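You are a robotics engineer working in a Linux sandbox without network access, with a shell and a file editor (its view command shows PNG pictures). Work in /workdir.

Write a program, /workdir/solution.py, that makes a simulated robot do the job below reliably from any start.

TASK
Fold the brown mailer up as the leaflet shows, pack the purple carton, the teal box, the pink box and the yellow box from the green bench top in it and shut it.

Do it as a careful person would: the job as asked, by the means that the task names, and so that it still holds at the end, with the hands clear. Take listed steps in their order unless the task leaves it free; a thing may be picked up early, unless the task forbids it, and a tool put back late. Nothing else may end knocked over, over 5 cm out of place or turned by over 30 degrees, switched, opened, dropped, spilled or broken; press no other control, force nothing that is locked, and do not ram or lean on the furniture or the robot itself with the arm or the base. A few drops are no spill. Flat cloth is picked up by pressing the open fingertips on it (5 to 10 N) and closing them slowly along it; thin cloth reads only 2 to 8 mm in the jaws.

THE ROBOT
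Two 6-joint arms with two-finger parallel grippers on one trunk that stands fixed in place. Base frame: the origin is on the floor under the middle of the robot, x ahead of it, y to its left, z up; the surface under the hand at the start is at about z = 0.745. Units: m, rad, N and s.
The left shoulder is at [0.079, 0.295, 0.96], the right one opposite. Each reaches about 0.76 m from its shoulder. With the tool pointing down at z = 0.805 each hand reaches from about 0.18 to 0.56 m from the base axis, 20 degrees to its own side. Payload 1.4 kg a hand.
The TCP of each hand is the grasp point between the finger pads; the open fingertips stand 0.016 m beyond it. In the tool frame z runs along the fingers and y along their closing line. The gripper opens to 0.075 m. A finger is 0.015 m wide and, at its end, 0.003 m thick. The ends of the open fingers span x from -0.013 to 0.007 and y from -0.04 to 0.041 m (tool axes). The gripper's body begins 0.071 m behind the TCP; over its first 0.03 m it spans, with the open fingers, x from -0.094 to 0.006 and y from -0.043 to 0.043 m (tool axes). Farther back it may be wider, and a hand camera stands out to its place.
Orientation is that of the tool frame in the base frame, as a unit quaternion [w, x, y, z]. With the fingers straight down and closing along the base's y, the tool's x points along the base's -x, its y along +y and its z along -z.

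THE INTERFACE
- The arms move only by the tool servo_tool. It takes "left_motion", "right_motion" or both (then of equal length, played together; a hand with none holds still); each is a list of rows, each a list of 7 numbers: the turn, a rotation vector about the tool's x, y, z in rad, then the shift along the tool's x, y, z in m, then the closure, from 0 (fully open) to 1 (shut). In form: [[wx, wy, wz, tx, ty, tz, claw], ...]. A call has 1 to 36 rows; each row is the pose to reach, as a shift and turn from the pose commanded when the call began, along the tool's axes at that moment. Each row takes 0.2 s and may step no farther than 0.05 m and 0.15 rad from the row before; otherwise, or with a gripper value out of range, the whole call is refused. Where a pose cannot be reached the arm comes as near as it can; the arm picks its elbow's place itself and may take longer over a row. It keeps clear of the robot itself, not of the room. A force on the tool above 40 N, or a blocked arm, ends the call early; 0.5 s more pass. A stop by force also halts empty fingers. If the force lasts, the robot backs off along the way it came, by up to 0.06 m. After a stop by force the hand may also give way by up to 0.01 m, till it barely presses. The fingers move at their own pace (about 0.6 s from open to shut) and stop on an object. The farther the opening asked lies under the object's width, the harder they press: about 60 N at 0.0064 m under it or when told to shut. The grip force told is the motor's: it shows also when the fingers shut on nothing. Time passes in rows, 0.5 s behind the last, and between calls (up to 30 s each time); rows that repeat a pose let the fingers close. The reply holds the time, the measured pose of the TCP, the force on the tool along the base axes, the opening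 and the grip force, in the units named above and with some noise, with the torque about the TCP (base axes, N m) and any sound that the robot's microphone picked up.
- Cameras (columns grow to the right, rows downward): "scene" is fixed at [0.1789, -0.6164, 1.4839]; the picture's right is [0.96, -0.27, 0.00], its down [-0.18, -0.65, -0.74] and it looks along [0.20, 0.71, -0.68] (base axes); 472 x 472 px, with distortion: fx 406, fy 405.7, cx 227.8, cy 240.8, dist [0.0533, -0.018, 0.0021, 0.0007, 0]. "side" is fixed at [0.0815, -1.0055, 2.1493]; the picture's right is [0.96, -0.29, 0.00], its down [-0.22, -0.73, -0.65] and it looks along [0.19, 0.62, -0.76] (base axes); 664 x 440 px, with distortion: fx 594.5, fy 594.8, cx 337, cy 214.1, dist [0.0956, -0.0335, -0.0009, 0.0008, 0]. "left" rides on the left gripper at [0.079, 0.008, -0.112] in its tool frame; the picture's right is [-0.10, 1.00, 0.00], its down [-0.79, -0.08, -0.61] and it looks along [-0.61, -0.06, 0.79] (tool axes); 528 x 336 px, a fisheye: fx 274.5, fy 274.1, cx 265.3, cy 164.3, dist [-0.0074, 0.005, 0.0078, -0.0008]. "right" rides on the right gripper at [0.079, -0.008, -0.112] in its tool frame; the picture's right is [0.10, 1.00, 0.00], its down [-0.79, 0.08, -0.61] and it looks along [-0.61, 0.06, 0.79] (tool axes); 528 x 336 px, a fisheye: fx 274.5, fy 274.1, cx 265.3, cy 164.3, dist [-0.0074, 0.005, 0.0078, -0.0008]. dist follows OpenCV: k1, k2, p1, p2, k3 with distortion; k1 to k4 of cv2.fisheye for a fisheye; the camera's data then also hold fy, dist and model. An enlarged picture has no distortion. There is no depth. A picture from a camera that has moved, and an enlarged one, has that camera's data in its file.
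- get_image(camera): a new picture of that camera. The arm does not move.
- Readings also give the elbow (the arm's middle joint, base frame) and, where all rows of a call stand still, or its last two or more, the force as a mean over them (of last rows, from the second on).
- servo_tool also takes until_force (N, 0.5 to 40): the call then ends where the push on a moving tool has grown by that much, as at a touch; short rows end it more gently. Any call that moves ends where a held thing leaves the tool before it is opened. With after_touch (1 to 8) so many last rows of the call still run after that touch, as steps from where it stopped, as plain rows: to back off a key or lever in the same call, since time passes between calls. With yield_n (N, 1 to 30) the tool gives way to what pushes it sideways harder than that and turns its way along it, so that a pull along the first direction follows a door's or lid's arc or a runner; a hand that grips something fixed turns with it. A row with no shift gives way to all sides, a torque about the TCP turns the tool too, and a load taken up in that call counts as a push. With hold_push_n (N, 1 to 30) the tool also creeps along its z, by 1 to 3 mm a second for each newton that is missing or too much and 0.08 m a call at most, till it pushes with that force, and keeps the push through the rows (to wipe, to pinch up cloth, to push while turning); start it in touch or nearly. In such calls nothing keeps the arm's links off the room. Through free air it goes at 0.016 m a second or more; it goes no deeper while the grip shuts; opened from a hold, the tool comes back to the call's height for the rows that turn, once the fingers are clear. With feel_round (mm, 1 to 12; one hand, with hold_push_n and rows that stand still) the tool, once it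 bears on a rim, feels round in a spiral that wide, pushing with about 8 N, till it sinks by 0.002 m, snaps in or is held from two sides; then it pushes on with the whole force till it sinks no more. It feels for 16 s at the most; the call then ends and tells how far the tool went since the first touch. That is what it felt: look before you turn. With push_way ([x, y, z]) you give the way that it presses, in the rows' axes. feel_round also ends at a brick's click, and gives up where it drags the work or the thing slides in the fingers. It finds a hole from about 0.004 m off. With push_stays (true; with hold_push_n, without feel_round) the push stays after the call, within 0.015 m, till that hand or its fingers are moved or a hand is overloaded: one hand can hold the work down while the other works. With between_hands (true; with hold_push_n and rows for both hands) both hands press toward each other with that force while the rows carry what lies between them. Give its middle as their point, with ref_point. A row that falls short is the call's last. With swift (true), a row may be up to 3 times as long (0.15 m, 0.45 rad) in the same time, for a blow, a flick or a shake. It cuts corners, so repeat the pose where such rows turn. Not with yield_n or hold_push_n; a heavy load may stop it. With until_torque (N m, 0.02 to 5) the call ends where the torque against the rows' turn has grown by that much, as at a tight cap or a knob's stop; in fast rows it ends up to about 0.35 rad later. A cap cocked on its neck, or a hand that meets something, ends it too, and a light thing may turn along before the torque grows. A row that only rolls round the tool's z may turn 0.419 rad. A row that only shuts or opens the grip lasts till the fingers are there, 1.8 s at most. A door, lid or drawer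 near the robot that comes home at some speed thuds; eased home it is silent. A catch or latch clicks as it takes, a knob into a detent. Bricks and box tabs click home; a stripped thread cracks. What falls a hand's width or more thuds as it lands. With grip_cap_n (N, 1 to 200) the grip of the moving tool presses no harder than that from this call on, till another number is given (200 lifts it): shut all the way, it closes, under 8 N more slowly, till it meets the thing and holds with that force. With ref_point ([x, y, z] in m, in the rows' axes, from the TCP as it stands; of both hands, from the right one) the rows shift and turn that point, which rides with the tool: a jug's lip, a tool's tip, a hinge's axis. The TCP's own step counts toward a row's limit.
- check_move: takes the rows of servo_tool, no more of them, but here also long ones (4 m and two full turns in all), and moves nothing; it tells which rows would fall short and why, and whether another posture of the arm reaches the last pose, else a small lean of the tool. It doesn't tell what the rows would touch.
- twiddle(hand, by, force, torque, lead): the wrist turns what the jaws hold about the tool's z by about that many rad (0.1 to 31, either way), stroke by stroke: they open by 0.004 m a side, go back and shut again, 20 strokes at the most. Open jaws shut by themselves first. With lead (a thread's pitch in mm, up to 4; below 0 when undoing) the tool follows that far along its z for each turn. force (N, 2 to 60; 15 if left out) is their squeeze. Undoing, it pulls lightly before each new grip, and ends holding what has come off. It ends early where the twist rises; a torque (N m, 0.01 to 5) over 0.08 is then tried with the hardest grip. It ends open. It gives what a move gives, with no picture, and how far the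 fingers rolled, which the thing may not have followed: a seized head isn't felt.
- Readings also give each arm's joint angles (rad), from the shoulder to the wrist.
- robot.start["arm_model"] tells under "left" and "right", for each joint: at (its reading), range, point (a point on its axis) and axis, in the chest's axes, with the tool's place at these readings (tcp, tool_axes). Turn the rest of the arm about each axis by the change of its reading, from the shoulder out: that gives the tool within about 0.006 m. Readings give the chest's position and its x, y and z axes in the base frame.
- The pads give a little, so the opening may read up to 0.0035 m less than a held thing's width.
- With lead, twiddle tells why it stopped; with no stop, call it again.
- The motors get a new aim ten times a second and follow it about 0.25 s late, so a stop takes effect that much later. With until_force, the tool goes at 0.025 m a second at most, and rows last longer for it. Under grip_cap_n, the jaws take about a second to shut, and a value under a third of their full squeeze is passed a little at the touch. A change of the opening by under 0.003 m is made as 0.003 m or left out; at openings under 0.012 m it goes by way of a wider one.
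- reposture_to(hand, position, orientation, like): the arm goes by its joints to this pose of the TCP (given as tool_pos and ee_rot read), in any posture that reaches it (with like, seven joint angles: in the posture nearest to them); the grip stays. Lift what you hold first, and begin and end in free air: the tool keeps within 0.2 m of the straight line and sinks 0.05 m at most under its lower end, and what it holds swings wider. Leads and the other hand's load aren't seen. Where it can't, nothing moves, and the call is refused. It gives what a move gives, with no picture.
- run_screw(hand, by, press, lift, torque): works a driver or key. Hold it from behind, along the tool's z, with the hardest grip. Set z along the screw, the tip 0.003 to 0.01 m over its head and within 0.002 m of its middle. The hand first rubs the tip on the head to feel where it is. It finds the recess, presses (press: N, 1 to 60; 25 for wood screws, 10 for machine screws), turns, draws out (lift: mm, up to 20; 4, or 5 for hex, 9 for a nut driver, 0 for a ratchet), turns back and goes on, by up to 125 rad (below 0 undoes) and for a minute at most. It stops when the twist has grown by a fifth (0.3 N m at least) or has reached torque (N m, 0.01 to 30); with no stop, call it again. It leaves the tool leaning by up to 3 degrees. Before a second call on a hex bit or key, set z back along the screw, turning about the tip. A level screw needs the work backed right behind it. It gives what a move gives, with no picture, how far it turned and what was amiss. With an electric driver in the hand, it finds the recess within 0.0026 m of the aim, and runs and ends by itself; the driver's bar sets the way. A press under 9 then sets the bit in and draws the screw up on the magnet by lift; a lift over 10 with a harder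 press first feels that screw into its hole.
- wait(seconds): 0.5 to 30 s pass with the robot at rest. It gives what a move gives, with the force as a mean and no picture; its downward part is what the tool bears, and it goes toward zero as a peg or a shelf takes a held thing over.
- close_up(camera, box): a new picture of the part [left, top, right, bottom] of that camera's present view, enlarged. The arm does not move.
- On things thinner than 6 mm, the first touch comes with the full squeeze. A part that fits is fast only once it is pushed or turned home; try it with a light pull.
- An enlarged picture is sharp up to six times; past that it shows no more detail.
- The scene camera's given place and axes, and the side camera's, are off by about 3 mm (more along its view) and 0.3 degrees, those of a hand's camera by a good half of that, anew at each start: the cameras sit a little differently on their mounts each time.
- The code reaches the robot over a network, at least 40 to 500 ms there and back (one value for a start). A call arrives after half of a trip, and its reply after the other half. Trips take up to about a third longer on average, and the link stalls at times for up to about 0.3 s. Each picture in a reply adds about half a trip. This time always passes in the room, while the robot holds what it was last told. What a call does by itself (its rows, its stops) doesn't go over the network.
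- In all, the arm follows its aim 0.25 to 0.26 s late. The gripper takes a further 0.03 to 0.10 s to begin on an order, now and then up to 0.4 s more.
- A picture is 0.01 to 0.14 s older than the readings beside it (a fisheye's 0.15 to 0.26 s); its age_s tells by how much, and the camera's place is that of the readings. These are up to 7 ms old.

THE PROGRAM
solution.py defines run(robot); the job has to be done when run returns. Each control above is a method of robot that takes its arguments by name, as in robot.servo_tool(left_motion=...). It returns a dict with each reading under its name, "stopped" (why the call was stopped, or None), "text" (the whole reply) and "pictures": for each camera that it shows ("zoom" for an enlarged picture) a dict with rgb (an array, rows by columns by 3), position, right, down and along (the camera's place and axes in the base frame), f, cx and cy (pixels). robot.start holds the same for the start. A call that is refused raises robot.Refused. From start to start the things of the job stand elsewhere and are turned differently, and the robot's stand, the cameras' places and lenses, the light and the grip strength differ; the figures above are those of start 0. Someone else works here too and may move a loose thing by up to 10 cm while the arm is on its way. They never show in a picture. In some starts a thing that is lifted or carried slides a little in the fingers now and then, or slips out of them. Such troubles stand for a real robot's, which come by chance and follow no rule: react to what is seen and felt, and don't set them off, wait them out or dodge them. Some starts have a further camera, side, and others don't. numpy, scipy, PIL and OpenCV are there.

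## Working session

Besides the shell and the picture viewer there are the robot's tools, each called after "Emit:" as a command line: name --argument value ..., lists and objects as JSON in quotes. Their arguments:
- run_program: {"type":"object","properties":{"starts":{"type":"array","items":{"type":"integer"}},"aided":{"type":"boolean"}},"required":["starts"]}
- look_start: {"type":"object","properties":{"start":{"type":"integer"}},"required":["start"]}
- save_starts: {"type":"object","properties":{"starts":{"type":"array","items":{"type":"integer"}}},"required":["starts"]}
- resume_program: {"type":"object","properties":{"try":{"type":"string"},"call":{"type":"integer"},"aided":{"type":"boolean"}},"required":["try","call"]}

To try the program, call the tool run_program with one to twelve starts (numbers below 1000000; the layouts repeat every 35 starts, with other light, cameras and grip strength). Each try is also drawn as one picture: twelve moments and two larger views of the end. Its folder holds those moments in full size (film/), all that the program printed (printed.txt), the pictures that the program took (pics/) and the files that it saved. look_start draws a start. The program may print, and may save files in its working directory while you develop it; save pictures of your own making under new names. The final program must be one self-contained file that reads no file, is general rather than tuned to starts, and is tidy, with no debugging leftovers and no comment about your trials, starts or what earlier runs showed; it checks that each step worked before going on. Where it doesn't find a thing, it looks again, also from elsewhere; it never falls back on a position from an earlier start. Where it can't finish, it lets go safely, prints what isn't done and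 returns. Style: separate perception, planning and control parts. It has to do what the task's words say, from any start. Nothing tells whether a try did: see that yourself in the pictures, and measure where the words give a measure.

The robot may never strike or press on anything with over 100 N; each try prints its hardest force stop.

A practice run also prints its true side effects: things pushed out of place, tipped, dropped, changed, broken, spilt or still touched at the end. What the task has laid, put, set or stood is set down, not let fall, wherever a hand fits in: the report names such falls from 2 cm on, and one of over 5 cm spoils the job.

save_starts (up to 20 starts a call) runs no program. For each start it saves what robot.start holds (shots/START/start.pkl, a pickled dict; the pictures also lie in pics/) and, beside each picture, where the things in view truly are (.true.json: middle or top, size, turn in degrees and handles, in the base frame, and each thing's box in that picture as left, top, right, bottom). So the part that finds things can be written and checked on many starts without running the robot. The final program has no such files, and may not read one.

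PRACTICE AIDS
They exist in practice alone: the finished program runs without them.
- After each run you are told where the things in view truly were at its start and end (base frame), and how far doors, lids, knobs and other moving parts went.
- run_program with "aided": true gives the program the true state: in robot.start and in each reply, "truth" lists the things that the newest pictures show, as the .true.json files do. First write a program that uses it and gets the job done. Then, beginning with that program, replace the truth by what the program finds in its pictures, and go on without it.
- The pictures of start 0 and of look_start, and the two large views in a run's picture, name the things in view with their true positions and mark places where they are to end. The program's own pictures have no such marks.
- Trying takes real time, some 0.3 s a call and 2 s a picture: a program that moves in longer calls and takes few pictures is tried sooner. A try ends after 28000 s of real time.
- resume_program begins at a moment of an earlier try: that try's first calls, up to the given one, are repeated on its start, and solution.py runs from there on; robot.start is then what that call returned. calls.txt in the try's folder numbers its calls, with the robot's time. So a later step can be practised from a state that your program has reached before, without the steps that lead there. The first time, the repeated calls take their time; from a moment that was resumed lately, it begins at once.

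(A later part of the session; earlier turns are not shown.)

Emit:
run_program --starts '[105,130,112,119,124,126,131,137,107,110,121,139]'

```text
start 105: the program ran to its end; ended at 1108 s after 634 calls; force stops 0; side effects: none; picture: runs/088_start105/film.png
truly, at the start (base frame, m): brown mailer middle [0.436, 0.137, 0.746], turned 158.0 degrees; purple carton middle [0.554, -0.167, 0.759], turned 34.0 degrees; brown mailer inside top [0.435, 0.133, 0.748], turned 158.0 degrees; teal box middle [0.269, -0.225, 0.753], turned 92.0 degrees; pink box middle [0.279, 0.354, 0.753], turned -42.0 degrees; yellow box middle [0.543, 0.309, 0.753], turned 91.0 degrees; brown mailer tuck flap middle [0.333, -0.115, 0.746], turned to -0.0 degrees (shut 90.0, open 0.0); brown mailer right outer wall middle [0.314, 0.187, 0.746], turned to -0.0 degrees (shut 90.0, open 0.0); brown mailer right wall top middle [0.279, 0.201, 0.746], turned to 0.0 degrees (shut 90.0, open 0.0); brown mailer right front ear middle [0.359, 0.268, 0.746], turned to -0.0 degrees (shut 90.0, open 0.0); brown mailer lid middle [0.366, -0.034, 0.746], turned to -0.0 degrees (shut 90.0, open 0.0); brown mailer right inner wall middle [0.245, 0.215, 0.746], turned to 0.0 degrees (shut 90.0, open 0.0); brown mailer right lid wing middle [0.262, 0.008, 0.746], turned to 0.0 degrees (shut 90.0, open 0.0); brown mailer right back ear middle [0.289, 0.098, 0.746], turned to 0.0 degrees (shut 90.0, open 0.0); brown mailer front wall middle [0.471, 0.223, 0.746], turned to 0.0 degrees (shut 90.0, open 0.0); brown mailer left lid wing middle [0.47, -0.077, 0.746], turned to 0.0 degrees (shut 90.0, open 0.0)
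truly, at the end (base frame, m): brown mailer middle [0.414, 0.005, 0.746], turned -90.0 degrees; purple carton middle [0.457, 0.005, 0.762], turned 0.0 degrees; brown mailer inside top [0.418, 0.005, 0.748], turned -90.0 degrees; teal box middle [0.395, 0.005, 0.756], turned -91.0 degrees; pink box middle [0.401, 0.048, 0.756], turned -90.0 degrees; yellow box middle [0.404, -0.038, 0.756], turned 85.0 degrees; brown mailer right wall top middle [0.415, -0.09, 0.815], turned to 77.1 degrees (shut 90.0, open 0.0); brown mailer left wall top middle [0.413, 0.101, 0.815], turned to 83.7 degrees (shut 90.0, open 0.0); brown mailer right front ear middle [0.381, -0.09, 0.78], turned to 89.5 degrees (shut 90.0, open 0.0); brown mailer right outer wall middle [0.415, -0.093, 0.781], turned to 89.7 degrees (shut 90.0, open 0.0); brown mailer right lid wing middle [0.415, -0.076, 0.787], turned to 103.1 degrees (shut 90.0, open 0.0); brown mailer right inner wall middle [0.415, -0.086, 0.783], turned to 102.1 degrees (shut 90.0, open 0.0); brown mailer left front ear middle [0.38, 0.1, 0.78], turned to 89.5 degrees (shut 90.0, open 0.0); brown mailer left outer wall middle [0.413, 0.104, 0.781], turned to 89.6 degrees (shut 90.0, open 0.0); brown mailer left inner wall middle [0.413, 0.097, 0.782], turned to 95.6 degrees (shut 90.0, open 0.0); brown mailer left lid wing middle [0.415, 0.087, 0.788], turned to 103.2 degrees (shut 90.0, open 0.0)
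truly, parts that move: brown mailer tuck flap turns from 90 (shut) to 0 (open) degrees: -0 at the start, -1.3 to 114.7 on the way, 88.4 at the end; brown mailer right outer wall turns from 90 (shut) to 0 (open) degrees: -0 at the start, -0 to 91 on the way, 89.7 at the end; brown mailer right wall top turns from 90 (shut) to 0 (open) degrees: 0 at the start, 0 to 80.3 on the way, 77.1 at the end; brown mailer right front ear turns from 90 (shut) to 0 (open) degrees: -0 at the start, -4.6 to 156.6 on the way, 89.5 at the end; brown mailer lid turns from 90 (shut) to 0 (open) degrees: -0 at the start, -3.8 to 91.2 on the way, 91.2 at the end; brown mailer right inner wall turns from 90 (shut) to 0 (open) degrees: 0 at the start, 0 to 112 on the way, 102.1 at the end; brown mailer right lid wing turns from 90 (shut) to 0 (open) degrees: 0 at the start, -1.4 to 172 on the way, 103.1 at the end; brown mailer right back ear turns from 90 (shut) to 0 (open) degrees: 0 at the start, -1.1 to 151.5 on the way, 89.5 at the end
The mailer is folded, packed and shut.

start 130: the program ran to its end; ended at 1160 s after 584 calls; force stops 0; side effects: none; picture: runs/088_start130/film.png
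truly, at the start (base frame, m): brown mailer middle [0.355, 0.2, 0.746], turned -163.0 degrees; purple carton middle [0.537, -0.166, 0.759], turned -20.0 degrees; brown mailer inside top [0.356, 0.196, 0.748], turned -163.0 degrees; teal box middle [0.204, -0.155, 0.753], turned 143.0 degrees; pink box middle [0.234, 0.367, 0.753], turned -16.0 degrees; yellow box middle [0.338, 0.476, 0.753], turned 75.0 degrees; brown mailer right lid wing middle [0.301, -0.01, 0.746], turned to 0.0 degrees (shut 90.0, open 0.0); brown mailer right back ear middle [0.266, 0.077, 0.746], turned to 0.0 degrees (shut 90.0, open 0.0); brown mailer right front ear middle [0.212, 0.252, 0.746], turned to -0.0 degrees (shut 90.0, open 0.0); brown mailer front wall middle [0.328, 0.288, 0.746], turned to 0.0 degrees (shut 90.0, open 0.0); brown mailer lid middle [0.409, 0.023, 0.746], turned to -0.0 degrees (shut 90.0, open 0.0); brown mailer back wall middle [0.382, 0.11, 0.746], turned to -0.0 degrees (shut 90.0, open 0.0); brown mailer tuck flap middle [0.434, -0.061, 0.746], turned to -0.0 degrees (shut 90.0, open 0.0); brown mailer right outer wall middle [0.228, 0.161, 0.746], turned to -0.0 degrees (shut 90.0, open 0.0); brown mailer right wall top middle [0.192, 0.15, 0.746], turned to -0.0 degrees (shut 90.0, open 0.0); brown mailer right inner wall middle [0.157, 0.139, 0.746], turned to -0.0 degrees (shut 90.0, open 0.0)
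truly, at the end (base frame, m): brown mailer middle [0.405, 0.003, 0.746], turned -92.0 degrees; purple carton middle [0.447, 0.001, 0.762], turned 178.0 degrees; brown mailer inside top [0.409, 0.003, 0.748], turned -92.0 degrees; teal box middle [0.39, 0.006, 0.756], turned 87.0 degrees; pink box middle [0.392, 0.048, 0.756], turned -93.0 degrees; yellow box middle [0.391, -0.035, 0.756], turned 86.0 degrees; brown mailer right wall top middle [0.402, -0.092, 0.815], turned to 80.5 degrees (shut 90.0, open 0.0); brown mailer left wall top middle [0.408, 0.099, 0.815], turned to 83.3 degrees (shut 90.0, open 0.0); brown mailer right front ear middle [0.369, -0.091, 0.78], turned to 89.5 degrees (shut 90.0, open 0.0); brown mailer right outer wall middle [0.402, -0.095, 0.781], turned to 89.7 degrees (shut 90.0, open 0.0); brown mailer right lid wing middle [0.404, -0.078, 0.787], turned to 103.1 degrees (shut 90.0, open 0.0); brown mailer right inner wall middle [0.402, -0.088, 0.782], turned to 98.8 degrees (shut 90.0, open 0.0); brown mailer left front ear middle [0.375, 0.1, 0.78], turned to 89.5 degrees (shut 90.0, open 0.0); brown mailer left outer wall middle [0.409, 0.102, 0.781], turned to 89.6 degrees (shut 90.0, open 0.0); brown mailer left inner wall middle [0.408, 0.095, 0.782], turned to 96.1 degrees (shut 90.0, open 0.0); brown mailer left lid wing middle [0.409, 0.085, 0.788], turned to 103.2 degrees (shut 90.0, open 0.0)
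truly, parts that move: brown mailer right lid wing turns from 90 (shut) to 0 (open) degrees: 0 at the start, -1.3 to 172 on the way, 103.1 at the end; brown mailer right back ear turns from 90 (shut) to 0 (open) degrees: 0 at the start, -1.1 to 150.6 on the way, 89.5 at the end; brown mailer right front ear turns from 90 (shut) to 0 (open) degrees: -0 at the start, -6.6 to 158.9 on the way, 89.5 at the end; brown mailer front wall turns from 90 (shut) to 0 (open) degrees: 0 at the start, 0 to 138.1 on the way, 89.2 at the end; brown mailer lid turns from 90 (shut) to 0 (open) degrees: -0 at the start, -4.6 to 91.2 on the way, 91.2 at the end; brown mailer back wall turns from 90 (shut) to 0 (open) degrees: -0 at the start, -0.7 to 137.8 on the way, 91.1 at the end; brown mailer tuck flap turns from 90 (shut) to 0 (open) degrees: -0 at the start, -1.3 to 114.7 on the way, 88.4 at the end; brown mailer right outer wall turns from 90 (shut) to 0 (open) degrees: -0 at the start, -0 to 91.2 on the way, 89.7 at the end
The mailer is folded, packed and shut.

start 112: the program ran to its end; ended at 1087 s after 596 calls; force stops 0; side effects: none; picture: runs/088_start112/film.png
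truly, at the start (base frame, m): brown mailer middle [0.436, 0.059, 0.746], turned -104.0 degrees; purple carton middle [0.679, -0.209, 0.759], turned -124.0 degrees; brown mailer inside top [0.439, 0.058, 0.748], turned -104.0 degrees; teal box middle [0.552, -0.23, 0.753], turned -134.0 degrees; pink box middle [0.373, 0.38, 0.753], turned 81.0 degrees; yellow box middle [0.361, 0.295, 0.753], turned 167.0 degrees; brown mailer front wall middle [0.346, 0.081, 0.746], turned to 0.0 degrees (shut 90.0, open 0.0); brown mailer left front ear middle [0.376, 0.199, 0.746], turned to -0.0 degrees (shut 90.0, open 0.0); brown mailer left outer wall middle [0.468, 0.187, 0.746], turned to -0.0 degrees (shut 90.0, open 0.0); brown mailer right front ear middle [0.317, -0.037, 0.746], turned to -0.0 degrees (shut 90.0, open 0.0); brown mailer left wall top middle [0.477, 0.223, 0.746], turned to 0.0 degrees (shut 90.0, open 0.0); brown mailer left inner wall middle [0.486, 0.259, 0.746], turned to 0.0 degrees (shut 90.0, open 0.0); brown mailer right outer wall middle [0.403, -0.07, 0.746], turned to -0.0 degrees (shut 90.0, open 0.0); brown mailer back wall middle [0.526, 0.036, 0.746], turned to -0.0 degrees (shut 90.0, open 0.0); brown mailer left back ear middle [0.554, 0.154, 0.746], turned to 0.0 degrees (shut 90.0, open 0.0); brown mailer right wall top middle [0.394, -0.106, 0.746], turned to 0.0 degrees (shut 90.0, open 0.0)
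truly, at the end (base frame, m): brown mailer middle [0.416, -0.002, 0.746], turned -91.0 degrees; purple carton middle [0.459, 0.001, 0.762], turned 179.0 degrees; brown mailer inside top [0.42, -0.002, 0.748], turned -91.0 degrees; teal box middle [0.398, -0.001, 0.756], turned -90.0 degrees; pink box middle [0.4, 0.042, 0.756], turned 89.0 degrees; yellow box middle [0.402, -0.045, 0.756], turned -95.0 degrees; brown mailer right wall top middle [0.414, -0.097, 0.815], turned to 79.6 degrees (shut 90.0, open 0.0); brown mailer left wall top middle [0.419, 0.093, 0.815], turned to 86.1 degrees (shut 90.0, open 0.0); brown mailer right front ear middle [0.381, -0.097, 0.78], turned to 89.5 degrees (shut 90.0, open 0.0); brown mailer right outer wall middle [0.414, -0.101, 0.781], turned to 89.7 degrees (shut 90.0, open 0.0); brown mailer right lid wing middle [0.416, -0.084, 0.787], turned to 103.1 degrees (shut 90.0, open 0.0); brown mailer right inner wall middle [0.414, -0.094, 0.782], turned to 99.7 degrees (shut 90.0, open 0.0); brown mailer left front ear middle [0.386, 0.094, 0.78], turned to 89.5 degrees (shut 90.0, open 0.0); brown mailer left outer wall middle [0.419, 0.096, 0.781], turned to 89.6 degrees (shut 90.0, open 0.0); brown mailer left inner wall middle [0.419, 0.089, 0.781], turned to 93.3 degrees (shut 90.0, open 0.0); brown mailer left lid wing middle [0.419, 0.079, 0.788], turned to 103.2 degrees (shut 90.0, open 0.0)
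truly, parts that move: brown mailer front wall turns from 90 (shut) to 0 (open) degrees: 0 at the start, 0 to 137 on the way, 89.2 at the end; brown mailer left front ear turns from 90 (shut) to 0 (open) degrees: -0 at the start, -4.6 to 160.1 on the way, 89.5 at the end; brown mailer left outer wall turns from 90 (shut) to 0 (open) degrees: -0 at the start, -0 to 90.4 on the way, 89.6 at the end; brown mailer right front ear turns from 90 (shut) to 0 (open) degrees: -0 at the start, -4.6 to 160.5 on the way, 89.5 at the end; brown mailer left wall top turns from 90 (shut) to 0 (open) degrees: 0 at the start, 0 to 98.8 on the way, 86.1 at the end; brown mailer left inner wall turns from 90 (shut) to 0 (open) degrees: 0 at the start, 0 to 109.5 on the way, 93.3 at the end; brown mailer right outer wall turns from 90 (shut) to 0 (open) degrees: -0 at the start, -0 to 91.5 on the way, 89.7 at the end; brown mailer back wall turns from 90 (shut) to 0 (open) degrees: -0 at the start, -1.5 to 138.2 on the way, 91.1 at the end
The mailer is folded, packed and shut.

start 119: the program ran to its end; ended at 1143 s after 602 calls; force stops 1, the hardest at 40 N; side effects: none; picture: runs/088_start119/film.png
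truly, at the start (base frame, m): brown mailer middle [0.421, -0.035, 0.746], turned -95.0 degrees; purple carton middle [0.645, -0.241, 0.759], turned -104.0 degrees; brown mailer inside top [0.425, -0.035, 0.748], turned -95.0 degrees; teal box middle [0.679, -0.337, 0.753], turned 113.0 degrees; pink box middle [0.689, 0.142, 0.753], turned -81.0 degrees; yellow box middle [0.687, 0.26, 0.753], turned 175.0 degrees; brown mailer right inner wall middle [0.404, -0.241, 0.746], turned to 0.0 degrees (shut 90.0, open 0.0); brown mailer left inner wall middle [0.438, 0.171, 0.746], turned to 0.0 degrees (shut 90.0, open 0.0); brown mailer right wall top middle [0.407, -0.204, 0.746], turned to 0.0 degrees (shut 90.0, open 0.0); brown mailer left wall top middle [0.435, 0.134, 0.746], turned to 0.0 degrees (shut 90.0, open 0.0); brown mailer left front ear middle [0.34, 0.093, 0.746], turned to -0.0 degrees (shut 90.0, open 0.0); brown mailer right outer wall middle [0.41, -0.167, 0.746], turned to -0.0 degrees (shut 90.0, open 0.0); brown mailer left outer wall middle [0.432, 0.097, 0.746], turned to -0.0 degrees (shut 90.0, open 0.0); brown mailer right front ear middle [0.32, -0.149, 0.746], turned to -0.0 degrees (shut 90.0, open 0.0)
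truly, at the end (base frame, m): brown mailer middle [0.423, 0.002, 0.746], turned -89.0 degrees; purple carton middle [0.466, 0.004, 0.762], turned -179.0 degrees; brown mailer inside top [0.427, 0.002, 0.748], turned -89.0 degrees; teal box middle [0.408, 0.004, 0.756], turned 91.0 degrees; pink box middle [0.404, 0.047, 0.756], turned -88.0 degrees; yellow box middle [0.409, -0.039, 0.756], turned -93.0 degrees; brown mailer right wall top middle [0.425, -0.093, 0.815], turned to 76.1 degrees (shut 90.0, open 0.0); brown mailer left wall top middle [0.421, 0.097, 0.815], turned to 83.8 degrees (shut 90.0, open 0.0); brown mailer right front ear middle [0.392, -0.094, 0.779], turned to 89.5 degrees (shut 90.0, open 0.0); brown mailer left front ear middle [0.388, 0.096, 0.779], turned to 89.5 degrees (shut 90.0, open 0.0); brown mailer right outer wall middle [0.425, -0.097, 0.781], turned to 89.7 degrees (shut 90.0, open 0.0); brown mailer right inner wall middle [0.425, -0.09, 0.783], turned to 103.2 degrees (shut 90.0, open 0.0); brown mailer right lid wing middle [0.426, -0.079, 0.787], turned to 103.1 degrees (shut 90.0, open 0.0); brown mailer left outer wall middle [0.421, 0.1, 0.781], turned to 89.6 degrees (shut 90.0, open 0.0); brown mailer left inner wall middle [0.421, 0.093, 0.782], turned to 95.6 degrees (shut 90.0, open 0.0); brown mailer left lid wing middle [0.423, 0.083, 0.788], turned to 103.2 degrees (shut 90.0, open 0.0)
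truly, parts that move: brown mailer right inner wall turns from 90 (shut) to 0 (open) degrees: 0 at the start, 0 to 107.4 on the way, 103.2 at the end; brown mailer left inner wall turns from 90 (shut) to 0 (open) degrees: 0 at the start, -0.1 to 111.4 on the way, 95.6 at the end; brown mailer right wall top turns from 90 (shut) to 0 (open) degrees: 0 at the start, 0 to 80.7 on the way, 76.1 at the end; brown mailer left wall top turns from 90 (shut) to 0 (open) degrees: 0 at the start, 0 to 98.4 on the way, 83.8 at the end; brown mailer left front ear turns from 90 (shut) to 0 (open) degrees: -0 at the start, -5.5 to 163.4 on the way, 89.5 at the end; brown mailer right outer wall turns from 90 (shut) to 0 (open) degrees: -0 at the start, -0 to 91.8 on the way, 89.7 at the end; brown mailer left outer wall turns from 90 (shut) to 0 (open) degrees: -0 at the start, -0 to 90.4 on the way, 89.6 at the end; brown mailer right front ear turns from 90 (shut) to 0 (open) degrees: -0 at the start, -5.5 to 161.5 on the way, 89.5 at the end
Trying again: stopped in row 4 (left hand): the force on the tool passed its limit at 40 N (the readings are from after the stop); the commanded pose is now the measured one.
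The mailer is folded, packed and shut.

start 124: the program ran to its end; ended at 1122 s after 571 calls; force stops 1, the hardest at 40 N; side effects: none; picture: runs/088_start124/film.png
truly, at the start (base frame, m): brown mailer middle [0.434, -0.046, 0.746], turned -60.0 degrees; purple carton middle [0.734, -0.324, 0.759], turned -156.0 degrees; brown mailer inside top [0.438, -0.044, 0.748], turned -60.0 degrees; teal box middle [0.646, -0.239, 0.753], turned -98.0 degrees; pink box middle [0.555, 0.272, 0.753], turned -33.0 degrees; yellow box middle [0.373, 0.295, 0.753], turned 22.0 degrees; brown mailer right front ear middle [0.415, -0.197, 0.746], turned to -0.0 degrees (shut 90.0, open 0.0); brown mailer front wall middle [0.354, -0.092, 0.746], turned to 0.0 degrees (shut 90.0, open 0.0); brown mailer right outer wall middle [0.5, -0.161, 0.746], turned to -0.0 degrees (shut 90.0, open 0.0); brown mailer left inner wall middle [0.332, 0.133, 0.746], turned to 0.0 degrees (shut 90.0, open 0.0); brown mailer left wall top middle [0.35, 0.102, 0.746], turned to 0.0 degrees (shut 90.0, open 0.0); brown mailer right wall top middle [0.519, -0.193, 0.746], turned to 0.0 degrees (shut 90.0, open 0.0); brown mailer left outer wall middle [0.368, 0.069, 0.746], turned to -0.0 degrees (shut 90.0, open 0.0); brown mailer right inner wall middle [0.537, -0.225, 0.746], turned to 0.0 degrees (shut 90.0, open 0.0); brown mailer left front ear middle [0.294, 0.014, 0.746], turned to -0.0 degrees (shut 90.0, open 0.0); brown mailer left back ear middle [0.453, 0.105, 0.746], turned to 0.0 degrees (shut 90.0, open 0.0)
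truly, at the end (base frame, m): brown mailer middle [0.41, 0.001, 0.746], turned -91.0 degrees; purple carton middle [0.452, 0.004, 0.762], turned 178.0 degrees; brown mailer inside top [0.414, 0.001, 0.748], turned -91.0 degrees; teal box middle [0.392, 0.003, 0.756], turned -91.0 degrees; pink box middle [0.393, 0.046, 0.756], turned -90.0 degrees; yellow box middle [0.393, -0.039, 0.756], turned 86.0 degrees; brown mailer right wall top middle [0.41, -0.094, 0.815], turned to 79.2 degrees (shut 90.0, open 0.0); brown mailer left wall top middle [0.411, 0.096, 0.815], turned to 86.3 degrees (shut 90.0, open 0.0); brown mailer right front ear middle [0.377, -0.094, 0.78], turned to 89.5 degrees (shut 90.0, open 0.0); brown mailer right outer wall middle [0.41, -0.097, 0.781], turned to 89.7 degrees (shut 90.0, open 0.0); brown mailer right lid wing middle [0.411, -0.08, 0.787], turned to 103.1 degrees (shut 90.0, open 0.0); brown mailer right inner wall middle [0.41, -0.09, 0.782], turned to 100.1 degrees (shut 90.0, open 0.0); brown mailer left front ear middle [0.378, 0.097, 0.78], turned to 89.5 degrees (shut 90.0, open 0.0); brown mailer left outer wall middle [0.411, 0.1, 0.781], turned to 89.6 degrees (shut 90.0, open 0.0); brown mailer left inner wall middle [0.411, 0.093, 0.781], turned to 93.1 degrees (shut 90.0, open 0.0); brown mailer left lid wing middle [0.412, 0.082, 0.788], turned to 103.2 degrees (shut 90.0, open 0.0)
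truly, parts that move: brown mailer right front ear turns from 90 (shut) to 0 (open) degrees: -0 at the start, -7.2 to 162 on the way, 89.5 at the end; brown mailer front wall turns from 90 (shut) to 0 (open) degrees: 0 at the start, 0 to 138.4 on the way, 89.2 at the end; brown mailer right outer wall turns from 90 (shut) to 0 (open) degrees: -0 at the start, -0 to 91.5 on the way, 89.7 at the end; brown mailer left inner wall turns from 90 (shut) to 0 (open) degrees: 0 at the start, 0 to 111 on the way, 93.1 at the end; brown mailer left wall top turns from 90 (shut) to 0 (open) degrees: 0 at the start, 0 to 99 on the way, 86.3 at the end; brown mailer right wall top turns from 90 (shut) to 0 (open) degrees: 0 at the start, 0 to 86 on the way, 79.2 at the end; brown mailer left outer wall turns from 90 (shut) to 0 (open) degrees: -0 at the start, -0 to 90.4 on the way, 89.6 at the end; brown mailer right inner wall turns from 90 (shut) to 0 (open) degrees: 0 at the start, 0 to 108 on the way, 100.1 at the end
The mailer is folded, packed and shut.

start 126: the program ran to its end; ended at 1238 s after 582 calls; force stops 0; side effects: none; picture: runs/088_start126/film.png
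truly, at the start (base frame, m): brown mailer middle [0.319, -0.107, 0.746], turned -91.0 degrees; purple carton middle [0.205, -0.401, 0.759], turned -131.0 degrees; brown mailer inside top [0.323, -0.108, 0.748], turned -91.0 degrees; teal box middle [0.469, -0.407, 0.753], turned -118.0 degrees; pink box middle [0.418, 0.184, 0.753], turned -13.0 degrees; yellow box middle [0.531, 0.131, 0.753], turned 114.0 degrees; brown mailer right inner wall middle [0.315, -0.314, 0.746], turned to 0.0 degrees (shut 90.0, open 0.0); brown mailer right wall top middle [0.316, -0.277, 0.746], turned to 0.0 degrees (shut 90.0, open 0.0); brown mailer left outer wall middle [0.322, 0.025, 0.746], turned to -0.0 degrees (shut 90.0, open 0.0); brown mailer left wall top middle [0.323, 0.062, 0.746], turned to 0.0 degrees (shut 90.0, open 0.0); brown mailer left front ear middle [0.23, 0.016, 0.746], turned to -0.0 degrees (shut 90.0, open 0.0); brown mailer right outer wall middle [0.317, -0.24, 0.746], turned to -0.0 degrees (shut 90.0, open 0.0); brown mailer left inner wall middle [0.323, 0.099, 0.746], turned to 0.0 degrees (shut 90.0, open 0.0); brown mailer right back ear middle [0.409, -0.231, 0.746], turned to 0.0 degrees (shut 90.0, open 0.0); brown mailer right front ear middle [0.225, -0.227, 0.746], turned to -0.0 degrees (shut 90.0, open 0.0); brown mailer left back ear middle [0.413, 0.012, 0.746], turned to 0.0 degrees (shut 90.0, open 0.0)
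truly, at the end (base frame, m): brown mailer middle [0.4, -0.006, 0.746], turned -88.0 degrees; purple carton middle [0.443, -0.003, 0.762], turned -178.0 degrees; brown mailer inside top [0.404, -0.006, 0.748], turned -88.0 degrees; teal box middle [0.381, -0.007, 0.756], turned -88.0 degrees; pink box middle [0.385, 0.037, 0.756], turned 92.0 degrees; yellow box middle [0.389, -0.05, 0.756], turned 87.0 degrees; brown mailer right wall top middle [0.403, -0.101, 0.815], turned to 78.7 degrees (shut 90.0, open 0.0); brown mailer left wall top middle [0.397, 0.089, 0.815], turned to 85.0 degrees (shut 90.0, open 0.0); brown mailer right front ear middle [0.37, -0.102, 0.78], turned to 89.5 degrees (shut 90.0, open 0.0); brown mailer right outer wall middle [0.403, -0.104, 0.781], turned to 89.7 degrees (shut 90.0, open 0.0); brown mailer right lid wing middle [0.404, -0.087, 0.787], turned to 103.1 degrees (shut 90.0, open 0.0); brown mailer right inner wall middle [0.403, -0.097, 0.782], turned to 100.6 degrees (shut 90.0, open 0.0); brown mailer left front ear middle [0.364, 0.088, 0.78], turned to 89.5 degrees (shut 90.0, open 0.0); brown mailer left outer wall middle [0.397, 0.093, 0.781], turned to 89.6 degrees (shut 90.0, open 0.0); brown mailer left inner wall middle [0.397, 0.085, 0.782], turned to 94.3 degrees (shut 90.0, open 0.0); brown mailer left lid wing middle [0.399, 0.075, 0.788], turned to 103.2 degrees (shut 90.0, open 0.0)
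truly, parts that move: brown mailer right inner wall turns from 90 (shut) to 0 (open) degrees: 0 at the start, 0 to 105.2 on the way, 100.6 at the end; brown mailer right wall top turns from 90 (shut) to 0 (open) degrees: 0 at the start, 0 to 85.6 on the way, 78.7 at the end; brown mailer left outer wall turns from 90 (shut) to 0 (open) degrees: -0 at the start, -0 to 90.4 on the way, 89.6 at the end; brown mailer left wall top turns from 90 (shut) to 0 (open) degrees: 0 at the start, 0 to 99.3 on the way, 85 at the end; brown mailer left front ear turns from 90 (shut) to 0 (open) degrees: -0 at the start, -7.2 to 157.6 on the way, 89.5 at the end; brown mailer right outer wall turns from 90 (shut) to 0 (open) degrees: -0 at the start, -0 to 91.5 on the way, 89.7 at the end; brown mailer left inner wall turns from 90 (shut) to 0 (open) degrees: 0 at the start, 0 to 106.1 on the way, 94.3 at the end; brown mailer right back ear turns from 90 (shut) to 0 (open) degrees: 0 at the start, -1.1 to 151.2 on the way, 89.5 at the end
The mailer is folded, packed and shut.

start 131: the program ran to its end; ended at 329 s after 230 calls; force stops 0; side effects: none; picture: runs/088_start131/film.png
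truly, at the start (base frame, m): brown mailer middle [0.321, 0.026, 0.746], turned -58.0 degrees; purple carton middle [0.321, -0.258, 0.759], turned -90.0 degrees; brown mailer inside top [0.324, 0.028, 0.748], turned -58.0 degrees; teal box middle [0.219, -0.186, 0.753], turned -47.0 degrees; pink box middle [0.43, 0.397, 0.753], turned -53.0 degrees; yellow box middle [0.326, 0.257, 0.753], turned -95.0 degrees; brown mailer left back ear middle [0.335, 0.178, 0.746], turned to 0.0 degrees (shut 90.0, open 0.0); brown mailer left outer wall middle [0.251, 0.139, 0.746], turned to -0.0 degrees (shut 90.0, open 0.0); brown mailer right front ear middle [0.307, -0.125, 0.746], turned to -0.0 degrees (shut 90.0, open 0.0); brown mailer left wall top middle [0.231, 0.17, 0.746], turned to 0.0 degrees (shut 90.0, open 0.0); brown mailer left inner wall middle [0.212, 0.202, 0.746], turned to 0.0 degrees (shut 90.0, open 0.0); brown mailer right outer wall middle [0.391, -0.086, 0.746], turned to -0.0 degrees (shut 90.0, open 0.0); brown mailer right wall top middle [0.411, -0.118, 0.746], turned to 0.0 degrees (shut 90.0, open 0.0); brown mailer back wall middle [0.4, 0.075, 0.746], turned to -0.0 degrees (shut 90.0, open 0.0); brown mailer front wall middle [0.242, -0.023, 0.746], turned to 0.0 degrees (shut 90.0, open 0.0); brown mailer left front ear middle [0.179, 0.081, 0.746], turned to -0.0 degrees (shut 90.0, open 0.0)
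truly, at the end (base frame, m): brown mailer middle [0.321, 0.026, 0.746], turned -58.0 degrees; purple carton middle [0.321, -0.258, 0.759], turned -90.0 degrees; brown mailer inside top [0.324, 0.028, 0.748], turned -58.0 degrees; teal box middle [0.178, -0.122, 0.753], turned -49.0 degrees; pink box middle [0.417, 0.409, 0.753], turned -76.0 degrees; yellow box middle [0.507, 0.41, 0.753], turned -75.0 degrees; brown mailer left back ear middle [0.335, 0.178, 0.746], turned to 0.0 degrees (shut 90.0, open 0.0); brown mailer left lid wing middle [0.418, 0.219, 0.746], turned to 0.0 degrees (shut 90.0, open 0.0); brown mailer left inner wall middle [0.212, 0.202, 0.746], turned to 0.0 degrees (shut 90.0, open 0.0); brown mailer left wall top middle [0.231, 0.17, 0.746], turned to 0.0 degrees (shut 90.0, open 0.0); brown mailer left outer wall middle [0.251, 0.139, 0.746], turned to -0.0 degrees (shut 90.0, open 0.0); brown mailer right front ear middle [0.307, -0.125, 0.746], turned to -0.0 degrees (shut 90.0, open 0.0); brown mailer right inner wall middle [0.43, -0.149, 0.746], turned to 0.0 degrees (shut 90.0, open 0.0); brown mailer lid middle [0.478, 0.124, 0.746], turned to -0.0 degrees (shut 90.0, open 0.0); brown mailer back wall middle [0.4, 0.075, 0.746], turned to -0.0 degrees (shut 90.0, open 0.0); brown mailer right wall top middle [0.411, -0.118, 0.746], turned to 0.0 degrees (shut 90.0, open 0.0)
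truly, parts that move: brown mailer left back ear turns from 90 (shut) to 0 (open) degrees: 0 at the start, 0 to 0 on the way, 0 at the end; brown mailer left outer wall turns from 90 (shut) to 0 (open) degrees: -0 at the start, -0 to -0 on the way, -0 at the end; brown mailer right front ear turns from 90 (shut) to 0 (open) degrees: -0 at the start, -0 to -0 on the way, -0 at the end; brown mailer left wall top turns from 90 (shut) to 0 (open) degrees: 0 at the start, 0 to 0 on the way, 0 at the end; brown mailer left inner wall turns from 90 (shut) to 0 (open) degrees: 0 at the start, 0 to 0 on the way, 0 at the end; brown mailer right outer wall turns from 90 (shut) to 0 (open) degrees: -0 at the start, -0 to -0 on the way, -0 at the end; brown mailer right wall top turns from 90 (shut) to 0 (open) degrees: 0 at the start, 0 to 0 on the way, 0 at the end; brown mailer back wall turns from 90 (shut) to 0 (open) degrees: -0 at the start, -0 to -0 on the way, -0 at the end
Trying again: the teal box is not in the jaws.
Trying again: the teal box is out of reach.
Trying again: the teal box is out of reach.
Trying again: the teal box is out of reach.
Trying again: the teal box is out of reach.
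Trying again: the teal box is out of reach.
Stopped: the teal box could not be moved. Not done: clear the boxes out of the way; raise the front wall; raise the back wall; fold the ears in; roll the side walls in; pack the boxes; fold the lid's flaps and shut it.

start 137: the program ran to its end; ended at 1037 s after 573 calls; force stops 0; side effects: none; picture: runs/088_start137/film.png
truly, at the start (base frame, m): brown mailer middle [0.3, 0.05, 0.746], turned -126.0 degrees; purple carton middle [0.238, -0.206, 0.759], turned 122.0 degrees; brown mailer inside top [0.303, 0.048, 0.748], turned -126.0 degrees; teal box middle [0.34, -0.226, 0.753], turned -69.0 degrees; pink box middle [0.296, 0.37, 0.753], turned 162.0 degrees; yellow box middle [0.395, 0.344, 0.753], turned -144.0 degrees; brown mailer left front ear middle [0.297, 0.202, 0.746], turned to -0.0 degrees (shut 90.0, open 0.0); brown mailer right outer wall middle [0.222, -0.057, 0.746], turned to -0.0 degrees (shut 90.0, open 0.0); brown mailer right back ear middle [0.303, -0.102, 0.746], turned to 0.0 degrees (shut 90.0, open 0.0); brown mailer left wall top middle [0.399, 0.188, 0.746], turned to 0.0 degrees (shut 90.0, open 0.0); brown mailer left outer wall middle [0.377, 0.158, 0.746], turned to -0.0 degrees (shut 90.0, open 0.0); brown mailer right wall top middle [0.2, -0.087, 0.746], turned to 0.0 degrees (shut 90.0, open 0.0); brown mailer left inner wall middle [0.421, 0.218, 0.746], turned to 0.0 degrees (shut 90.0, open 0.0); brown mailer back wall middle [0.375, -0.004, 0.746], turned to -0.0 degrees (shut 90.0, open 0.0); brown mailer right inner wall middle [0.179, -0.117, 0.746], turned to 0.0 degrees (shut 90.0, open 0.0); brown mailer right front ear middle [0.154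, 0.006, 0.746], turned to -0.0 degrees (shut 90.0, open 0.0)
truly, at the end (base frame, m): brown mailer middle [0.395, 0.002, 0.746], turned -92.0 degrees; purple carton middle [0.437, 0.005, 0.762], turned -2.0 degrees; brown mailer inside top [0.399, 0.002, 0.748], turned -92.0 degrees; teal box middle [0.372, 0.002, 0.756], turned -90.0 degrees; pink box middle [0.382, 0.045, 0.756], turned 90.0 degrees; yellow box middle [0.38, -0.041, 0.756], turned -96.0 degrees; brown mailer right wall top middle [0.392, -0.093, 0.815], turned to 79.6 degrees (shut 90.0, open 0.0); brown mailer left wall top middle [0.398, 0.097, 0.815], turned to 83.3 degrees (shut 90.0, open 0.0); brown mailer right front ear middle [0.359, -0.092, 0.78], turned to 89.6 degrees (shut 90.0, open 0.0); brown mailer right outer wall middle [0.392, -0.097, 0.781], turned to 89.7 degrees (shut 90.0, open 0.0); brown mailer right lid wing middle [0.393, -0.079, 0.787], turned to 103.1 degrees (shut 90.0, open 0.0); brown mailer right inner wall middle [0.392, -0.089, 0.782], turned to 99.7 degrees (shut 90.0, open 0.0); brown mailer left front ear middle [0.365, 0.098, 0.78], turned to 89.5 degrees (shut 90.0, open 0.0); brown mailer right back ear middle [0.424, -0.094, 0.779], turned to 89.5 degrees (shut 90.0, open 0.0); brown mailer left outer wall middle [0.398, 0.1, 0.781], turned to 89.6 degrees (shut 90.0, open 0.0); brown mailer left inner wall middle [0.398, 0.093, 0.782], turned to 96.1 degrees (shut 90.0, open 0.0)
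truly, parts that move: brown mailer left front ear turns from 90 (shut) to 0 (open) degrees: -0 at the start, -6.6 to 161 on the way, 89.5 at the end; brown mailer right outer wall turns from 90 (shut) to 0 (open) degrees: -0 at the start, -0 to 91.6 on the way, 89.7 at the end; brown mailer right back ear turns from 90 (shut) to 0 (open) degrees: 0 at the start, -1.1 to 153.5 on the way, 89.5 at the end; brown mailer left wall top turns from 90 (shut) to 0 (open) degrees: 0 at the start, 0 to 98 on the way, 83.3 at the end; brown mailer left outer wall turns from 90 (shut) to 0 (open) degrees: -0 at the start, -0 to 90.4 on the way, 89.6 at the end; brown mailer right wall top turns from 90 (shut) to 0 (open) degrees: 0 at the start, 0 to 81.1 on the way, 79.6 at the end; brown mailer left inner wall turns from 90 (shut) to 0 (open) degrees: 0 at the start, 0 to 107 on the way, 96.1 at the end; brown mailer back wall turns from 90 (shut) to 0 (open) degrees: -0 at the start, -0.5 to 137.6 on the way, 91.1 at the end
The mailer is folded, packed and shut.

start 107: the program ran to its end; ended at 1033 s after 584 calls; force stops 0; side effects: none; picture: runs/088_start107/film.png
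truly, at the start (base frame, m): brown mailer middle [0.45, 0.015, 0.746], turned -126.0 degrees; purple carton middle [0.369, -0.334, 0.759], turned -63.0 degrees; brown mailer inside top [0.453, 0.012, 0.748], turned -126.0 degrees; teal box middle [0.542, -0.313, 0.753], turned 151.0 degrees; pink box middle [0.561, 0.277, 0.753], turned 75.0 degrees; yellow box middle [0.357, 0.287, 0.753], turned 78.0 degrees; brown mailer right wall top middle [0.35, -0.123, 0.746], turned to 0.0 degrees (shut 90.0, open 0.0); brown mailer right inner wall middle [0.328, -0.152, 0.746], turned to 0.0 degrees (shut 90.0, open 0.0); brown mailer right outer wall middle [0.372, -0.092, 0.746], turned to -0.0 degrees (shut 90.0, open 0.0); brown mailer right front ear middle [0.305, -0.029, 0.746], turned to -0.0 degrees (shut 90.0, open 0.0); brown mailer left front ear middle [0.447, 0.167, 0.746], turned to -0.0 degrees (shut 90.0, open 0.0); brown mailer front wall middle [0.375, 0.069, 0.746], turned to 0.0 degrees (shut 90.0, open 0.0); brown mailer right back ear middle [0.453, -0.137, 0.746], turned to 0.0 degrees (shut 90.0, open 0.0); brown mailer left outer wall middle [0.528, 0.122, 0.746], turned to -0.0 degrees (shut 90.0, open 0.0); brown mailer left wall top middle [0.55, 0.152, 0.746], turned to 0.0 degrees (shut 90.0, open 0.0); brown mailer left inner wall middle [0.572, 0.182, 0.746], turned to 0.0 degrees (shut 90.0, open 0.0)
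truly, at the end (base frame, m): brown mailer middle [0.408, 0.01, 0.746], turned -88.0 degrees; purple carton middle [0.45, 0.016, 0.762], turned -178.0 degrees; brown mailer inside top [0.412, 0.01, 0.748], turned -88.0 degrees; teal box middle [0.39, 0.01, 0.756], turned 92.0 degrees; pink box middle [0.392, 0.054, 0.756], turned 94.0 degrees; yellow box middle [0.396, -0.032, 0.756], turned 88.0 degrees; brown mailer right wall top middle [0.411, -0.085, 0.815], turned to 77.7 degrees (shut 90.0, open 0.0); brown mailer left wall top middle [0.405, 0.105, 0.815], turned to 82.6 degrees (shut 90.0, open 0.0); brown mailer right front ear middle [0.378, -0.086, 0.779], turned to 89.5 degrees (shut 90.0, open 0.0); brown mailer right outer wall middle [0.411, -0.088, 0.781], turned to 89.7 degrees (shut 90.0, open 0.0); brown mailer left front ear middle [0.372, 0.104, 0.779], turned to 89.5 degrees (shut 90.0, open 0.0); brown mailer right inner wall middle [0.411, -0.081, 0.782], turned to 101.6 degrees (shut 90.0, open 0.0); brown mailer right lid wing middle [0.412, -0.071, 0.787], turned to 103.1 degrees (shut 90.0, open 0.0); brown mailer left outer wall middle [0.405, 0.108, 0.781], turned to 89.6 degrees (shut 90.0, open 0.0); brown mailer left inner wall middle [0.405, 0.101, 0.782], turned to 96.7 degrees (shut 90.0, open 0.0); brown mailer left lid wing middle [0.406, 0.091, 0.788], turned to 103.2 degrees (shut 90.0, open 0.0)
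truly, parts that move: brown mailer right wall top turns from 90 (shut) to 0 (open) degrees: 0 at the start, 0 to 82.1 on the way, 77.7 at the end; brown mailer right inner wall turns from 90 (shut) to 0 (open) degrees: 0 at the start, 0 to 111.4 on the way, 101.6 at the end; brown mailer right outer wall turns from 90 (shut) to 0 (open) degrees: -0 at the start, -0 to 91.9 on the way, 89.7 at the end; brown mailer right front ear turns from 90 (shut) to 0 (open) degrees: -0 at the start, -5 to 162.4 on the way, 89.5 at the end; brown mailer left front ear turns from 90 (shut) to 0 (open) degrees: -0 at the start, -5 to 161.7 on the way, 89.5 at the end; brown mailer front wall turns from 90 (shut) to 0 (open) degrees: 0 at the start, 0 to 137.3 on the way, 89.3 at the end; brown mailer right back ear turns from 90 (shut) to 0 (open) degrees: 0 at the start, -1 to 148.4 on the way, 89.5 at the end; brown mailer left outer wall turns from 90 (shut) to 0 (open) degrees: -0 at the start, -0 to 90.4 on the way, 89.6 at the end
The mailer is folded, packed and shut.

start 110: the program ran to its end; ended at 1237 s after 596 calls; force stops 1, the hardest at 40 N; side effects: none; picture: runs/088_start110/film.png
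truly, at the start (base frame, m): brown mailer middle [0.291, 0.012, 0.746], turned -113.0 degrees; purple carton middle [0.361, -0.329, 0.759], turned -136.0 degrees; brown mailer inside top [0.295, 0.01, 0.748], turned -113.0 degrees; teal box middle [0.573, -0.226, 0.753], turned 80.0 degrees; pink box middle [0.333, 0.366, 0.753], turned -30.0 degrees; yellow box middle [0.245, 0.299, 0.753], turned -71.0 degrees; brown mailer right back ear middle [0.329, -0.136, 0.746], turned to 0.0 degrees (shut 90.0, open 0.0); brown mailer right outer wall middle [0.24, -0.111, 0.746], turned to -0.0 degrees (shut 90.0, open 0.0); brown mailer right wall top middle [0.226, -0.145, 0.746], turned to 0.0 degrees (shut 90.0, open 0.0); brown mailer back wall middle [0.377, -0.024, 0.746], turned to -0.0 degrees (shut 90.0, open 0.0); brown mailer right lid wing middle [0.419, -0.163, 0.746], turned to 0.0 degrees (shut 90.0, open 0.0); brown mailer right inner wall middle [0.212, -0.179, 0.746], turned to 0.0 degrees (shut 90.0, open 0.0); brown mailer lid middle [0.462, -0.059, 0.746], turned to -0.0 degrees (shut 90.0, open 0.0); brown mailer right front ear middle [0.16, -0.065, 0.746], turned to -0.0 degrees (shut 90.0, open 0.0); brown mailer left front ear middle [0.254, 0.159, 0.746], turned to -0.0 degrees (shut 90.0, open 0.0); brown mailer front wall middle [0.206, 0.047, 0.746], turned to 0.0 degrees (shut 90.0, open 0.0)
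truly, at the end (base frame, m): brown mailer middle [0.415, 0.001, 0.746], turned -92.0 degrees; purple carton middle [0.457, 0.0, 0.762], turned 176.0 degrees; brown mailer inside top [0.419, 0.0, 0.748], turned -92.0 degrees; teal box middle [0.398, 0.0, 0.756], turned 85.0 degrees; pink box middle [0.399, 0.044, 0.756], turned -93.0 degrees; yellow box middle [0.396, -0.043, 0.756], turned 83.0 degrees; brown mailer right wall top middle [0.412, -0.094, 0.815], turned to 78.5 degrees (shut 90.0, open 0.0); brown mailer right front ear middle [0.379, -0.093, 0.779], turned to 89.6 degrees (shut 90.0, open 0.0); brown mailer left wall top middle [0.419, 0.096, 0.815], turned to 82.5 degrees (shut 90.0, open 0.0); brown mailer right outer wall middle [0.412, -0.098, 0.781], turned to 89.7 degrees (shut 90.0, open 0.0); brown mailer right lid wing middle [0.414, -0.081, 0.787], turned to 103.1 degrees (shut 90.0, open 0.0); brown mailer right inner wall middle [0.412, -0.091, 0.782], turned to 100.7 degrees (shut 90.0, open 0.0); brown mailer left front ear middle [0.386, 0.097, 0.779], turned to 89.5 degrees (shut 90.0, open 0.0); brown mailer right back ear middle [0.444, -0.096, 0.779], turned to 89.5 degrees (shut 90.0, open 0.0); brown mailer left outer wall middle [0.419, 0.099, 0.781], turned to 89.6 degrees (shut 90.0, open 0.0); brown mailer left inner wall middle [0.419, 0.092, 0.782], turned to 96.8 degrees (shut 90.0, open 0.0)
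truly, parts that move: brown mailer right back ear turns from 90 (shut) to 0 (open) degrees: 0 at the start, -1 to 151.2 on the way, 89.5 at the end; brown mailer right outer wall turns from 90 (shut) to 0 (open) degrees: -0 at the start, -0 to 91.9 on the way, 89.7 at the end; brown mailer right wall top turns from 90 (shut) to 0 (open) degrees: 0 at the start, 0 to 82.1 on the way, 78.5 at the end; brown mailer back wall turns from 90 (shut) to 0 (open) degrees: -0 at the start, -1 to 137.8 on the way, 91 at the end; brown mailer right lid wing turns from 90 (shut) to 0 (open) degrees: 0 at the start, -1.2 to 172 on the way, 103.1 at the end; brown mailer right inner wall turns from 90 (shut) to 0 (open) degrees: 0 at the start, -0.1 to 111.3 on the way, 100.7 at the end; brown mailer lid turns from 90 (shut) to 0 (open) degrees: -0 at the start, -2.9 to 91.3 on the way, 91.3 at the end; brown mailer right front ear turns from 90 (shut) to 0 (open) degrees: -0 at the start, -6.3 to 163.1 on the way, 89.6 at the end
Trying again: the teal box is not in the jaws.
The mailer is folded, packed and shut.

start 121: the program ran to its end; ended at 992 s after 565 calls; force stops 1, the hardest at 40 N; side effects: none; picture: runs/088_start121/film.png
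truly, at the start (base frame, m): brown mailer middle [0.32, 0.119, 0.746], turned -87.0 degrees; purple carton middle [0.361, -0.211, 0.759], turned -17.0 degrees; brown mailer inside top [0.324, 0.119, 0.748], turned -87.0 degrees; teal box middle [0.437, -0.138, 0.753], turned 0.0 degrees; pink box middle [0.456, 0.396, 0.753], turned 3.0 degrees; yellow box middle [0.358, 0.476, 0.753], turned -116.0 degrees; brown mailer right front ear middle [0.235, -0.008, 0.746], turned to -0.0 degrees (shut 90.0, open 0.0); brown mailer right wall top middle [0.329, -0.051, 0.746], turned to 0.0 degrees (shut 90.0, open 0.0); brown mailer right outer wall middle [0.327, -0.014, 0.746], turned to -0.0 degrees (shut 90.0, open 0.0); brown mailer right inner wall middle [0.331, -0.088, 0.746], turned to 0.0 degrees (shut 90.0, open 0.0); brown mailer right back ear middle [0.418, 0.003, 0.746], turned to 0.0 degrees (shut 90.0, open 0.0); brown mailer front wall middle [0.227, 0.113, 0.746], turned to 0.0 degrees (shut 90.0, open 0.0); brown mailer back wall middle [0.413, 0.124, 0.746], turned to -0.0 degrees (shut 90.0, open 0.0); brown mailer right lid wing middle [0.51, 0.017, 0.746], turned to 0.0 degrees (shut 90.0, open 0.0); brown mailer left inner wall middle [0.308, 0.325, 0.746], turned to 0.0 degrees (shut 90.0, open 0.0); brown mailer left front ear middle [0.221, 0.234, 0.746], turned to -0.0 degrees (shut 90.0, open 0.0)
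truly, at the end (base frame, m): brown mailer middle [0.408, 0.002, 0.746], turned -90.0 degrees; purple carton middle [0.451, 0.006, 0.762], turned -180.0 degrees; brown mailer inside top [0.412, 0.002, 0.748], turned -90.0 degrees; teal box middle [0.39, 0.002, 0.756], turned 89.0 degrees; pink box middle [0.397, 0.046, 0.756], turned 91.0 degrees; yellow box middle [0.398, -0.039, 0.756], turned -95.0 degrees; brown mailer right wall top middle [0.408, -0.093, 0.815], turned to 77.7 degrees (shut 90.0, open 0.0); brown mailer left wall top middle [0.408, 0.098, 0.815], turned to 81.8 degrees (shut 90.0, open 0.0); brown mailer right outer wall middle [0.408, -0.096, 0.781], turned to 89.7 degrees (shut 90.0, open 0.0); brown mailer right lid wing middle [0.409, -0.079, 0.787], turned to 103.1 degrees (shut 90.0, open 0.0); brown mailer right inner wall middle [0.408, -0.089, 0.782], turned to 101.6 degrees (shut 90.0, open 0.0); brown mailer left front ear middle [0.375, 0.097, 0.779], turned to 89.5 degrees (shut 90.0, open 0.0); brown mailer left outer wall middle [0.408, 0.101, 0.781], turned to 89.7 degrees (shut 90.0, open 0.0); brown mailer left inner wall middle [0.408, 0.094, 0.782], turned to 97.5 degrees (shut 90.0, open 0.0); brown mailer left lid wing middle [0.409, 0.084, 0.788], turned to 103.2 degrees (shut 90.0, open 0.0); brown mailer left back ear middle [0.44, 0.098, 0.779], turned to 89.5 degrees (shut 90.0, open 0.0)
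truly, parts that move: brown mailer right front ear turns from 90 (shut) to 0 (open) degrees: -0 at the start, -2.6 to 160.9 on the way, 89.5 at the end; brown mailer right wall top turns from 90 (shut) to 0 (open) degrees: 0 at the start, 0 to 80.2 on the way, 77.7 at the end; brown mailer right outer wall turns from 90 (shut) to 0 (open) degrees: -0 at the start, -0 to 91.7 on the way, 89.7 at the end; brown mailer right inner wall turns from 90 (shut) to 0 (open) degrees: 0 at the start, 0 to 107.3 on the way, 101.6 at the end; brown mailer right back ear turns from 90 (shut) to 0 (open) degrees: 0 at the start, -1 to 145.8 on the way, 89.5 at the end; brown mailer front wall turns from 90 (shut) to 0 (open) degrees: 0 at the start, 0 to 135.8 on the way, 89.3 at the end; brown mailer back wall turns from 90 (shut) to 0 (open) degrees: -0 at the start, -0.5 to 138.4 on the way, 91.1 at the end; brown mailer right lid wing turns from 90 (shut) to 0 (open) degrees: 0 at the start, 0 to 172 on the way, 103.1 at the end
The mailer is folded, packed and shut.

start 139: the program ran to its end; ended at 1184 s after 573 calls; force stops 1, the hardest at 40 N; side effects: none; picture: runs/088_start139/film.png
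truly, at the start (base frame, m): brown mailer middle [0.317, 0.09, 0.746], turned -113.0 degrees; purple carton middle [0.331, -0.196, 0.759], turned -91.0 degrees; brown mailer inside top [0.321, 0.088, 0.748], turned -113.0 degrees; teal box middle [0.482, -0.276, 0.753], turned -162.0 degrees; pink box middle [0.262, 0.336, 0.753], turned -135.0 degrees; yellow box middle [0.496, 0.346, 0.753], turned 45.0 degrees; brown mailer right outer wall middle [0.266, -0.032, 0.746], turned to -0.0 degrees (shut 90.0, open 0.0); brown mailer left wall top middle [0.382, 0.247, 0.746], turned to 0.0 degrees (shut 90.0, open 0.0); brown mailer left outer wall middle [0.368, 0.212, 0.746], turned to -0.0 degrees (shut 90.0, open 0.0); brown mailer right wall top middle [0.252, -0.067, 0.746], turned to 0.0 degrees (shut 90.0, open 0.0); brown mailer left inner wall middle [0.396, 0.281, 0.746], turned to 0.0 degrees (shut 90.0, open 0.0); brown mailer right inner wall middle [0.238, -0.101, 0.746], turned to 0.0 degrees (shut 90.0, open 0.0); brown mailer right back ear middle [0.355, -0.057, 0.746], turned to 0.0 degrees (shut 90.0, open 0.0); brown mailer right front ear middle [0.186, 0.013, 0.746], turned to -0.0 degrees (shut 90.0, open 0.0); brown mailer left front ear middle [0.279, 0.237, 0.746], turned to -0.0 degrees (shut 90.0, open 0.0); brown mailer left back ear middle [0.448, 0.167, 0.746], turned to 0.0 degrees (shut 90.0, open 0.0)
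truly, at the end (base frame, m): brown mailer middle [0.42, 0.012, 0.746], turned -89.0 degrees; purple carton middle [0.463, 0.016, 0.762], turned -179.0 degrees; brown mailer inside top [0.424, 0.012, 0.748], turned -89.0 degrees; teal box middle [0.404, 0.012, 0.756], turned -91.0 degrees; pink box middle [0.406, 0.054, 0.756], turned -91.0 degrees; yellow box middle [0.405, -0.031, 0.756], turned 85.0 degrees; brown mailer right wall top middle [0.422, -0.083, 0.815], turned to 79.7 degrees (shut 90.0, open 0.0); brown mailer left wall top middle [0.419, 0.107, 0.815], turned to 83.5 degrees (shut 90.0, open 0.0); brown mailer right front ear middle [0.389, -0.084, 0.78], turned to 89.5 degrees (shut 90.0, open 0.0); brown mailer left front ear middle [0.386, 0.106, 0.78], turned to 89.5 degrees (shut 90.0, open 0.0); brown mailer right outer wall middle [0.422, -0.087, 0.781], turned to 89.7 degrees (shut 90.0, open 0.0); brown mailer right lid wing middle [0.423, -0.069, 0.787], turned to 103.1 degrees (shut 90.0, open 0.0); brown mailer right inner wall middle [0.422, -0.08, 0.782], turned to 99.6 degrees (shut 90.0, open 0.0); brown mailer left outer wall middle [0.419, 0.11, 0.781], turned to 89.6 degrees (shut 90.0, open 0.0); brown mailer left inner wall middle [0.419, 0.103, 0.782], turned to 95.9 degrees (shut 90.0, open 0.0); brown mailer left lid wing middle [0.42, 0.093, 0.788], turned to 103.2 degrees (shut 90.0, open 0.0)
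truly, parts that move: brown mailer right outer wall turns from 90 (shut) to 0 (open) degrees: -0 at the start, -0 to 91.7 on the way, 89.7 at the end; brown mailer left wall top turns from 90 (shut) to 0 (open) degrees: 0 at the start, 0 to 98.9 on the way, 83.5 at the end; brown mailer left outer wall turns from 90 (shut) to 0 (open) degrees: -0 at the start, -0 to 90.4 on the way, 89.6 at the end; brown mailer right wall top turns from 90 (shut) to 0 (open) degrees: 0 at the start, 0 to 83 on the way, 79.7 at the end; brown mailer left inner wall turns from 90 (shut) to 0 (open) degrees: 0 at the start, 0 to 110.5 on the way, 95.9 at the end; brown mailer right inner wall turns from 90 (shut) to 0 (open) degrees: 0 at the start, -0.1 to 108.1 on the way, 99.6 at the end; brown mailer right back ear turns from 90 (shut) to 0 (open) degrees: 0 at the start, -1 to 149.6 on the way, 89.5 at the end; brown mailer right front ear turns from 90 (shut) to 0 (open) degrees: -0 at the start, -3.6 to 162.5 on the way, 89.5 at the end
The mailer is folded, packed and shut.
```

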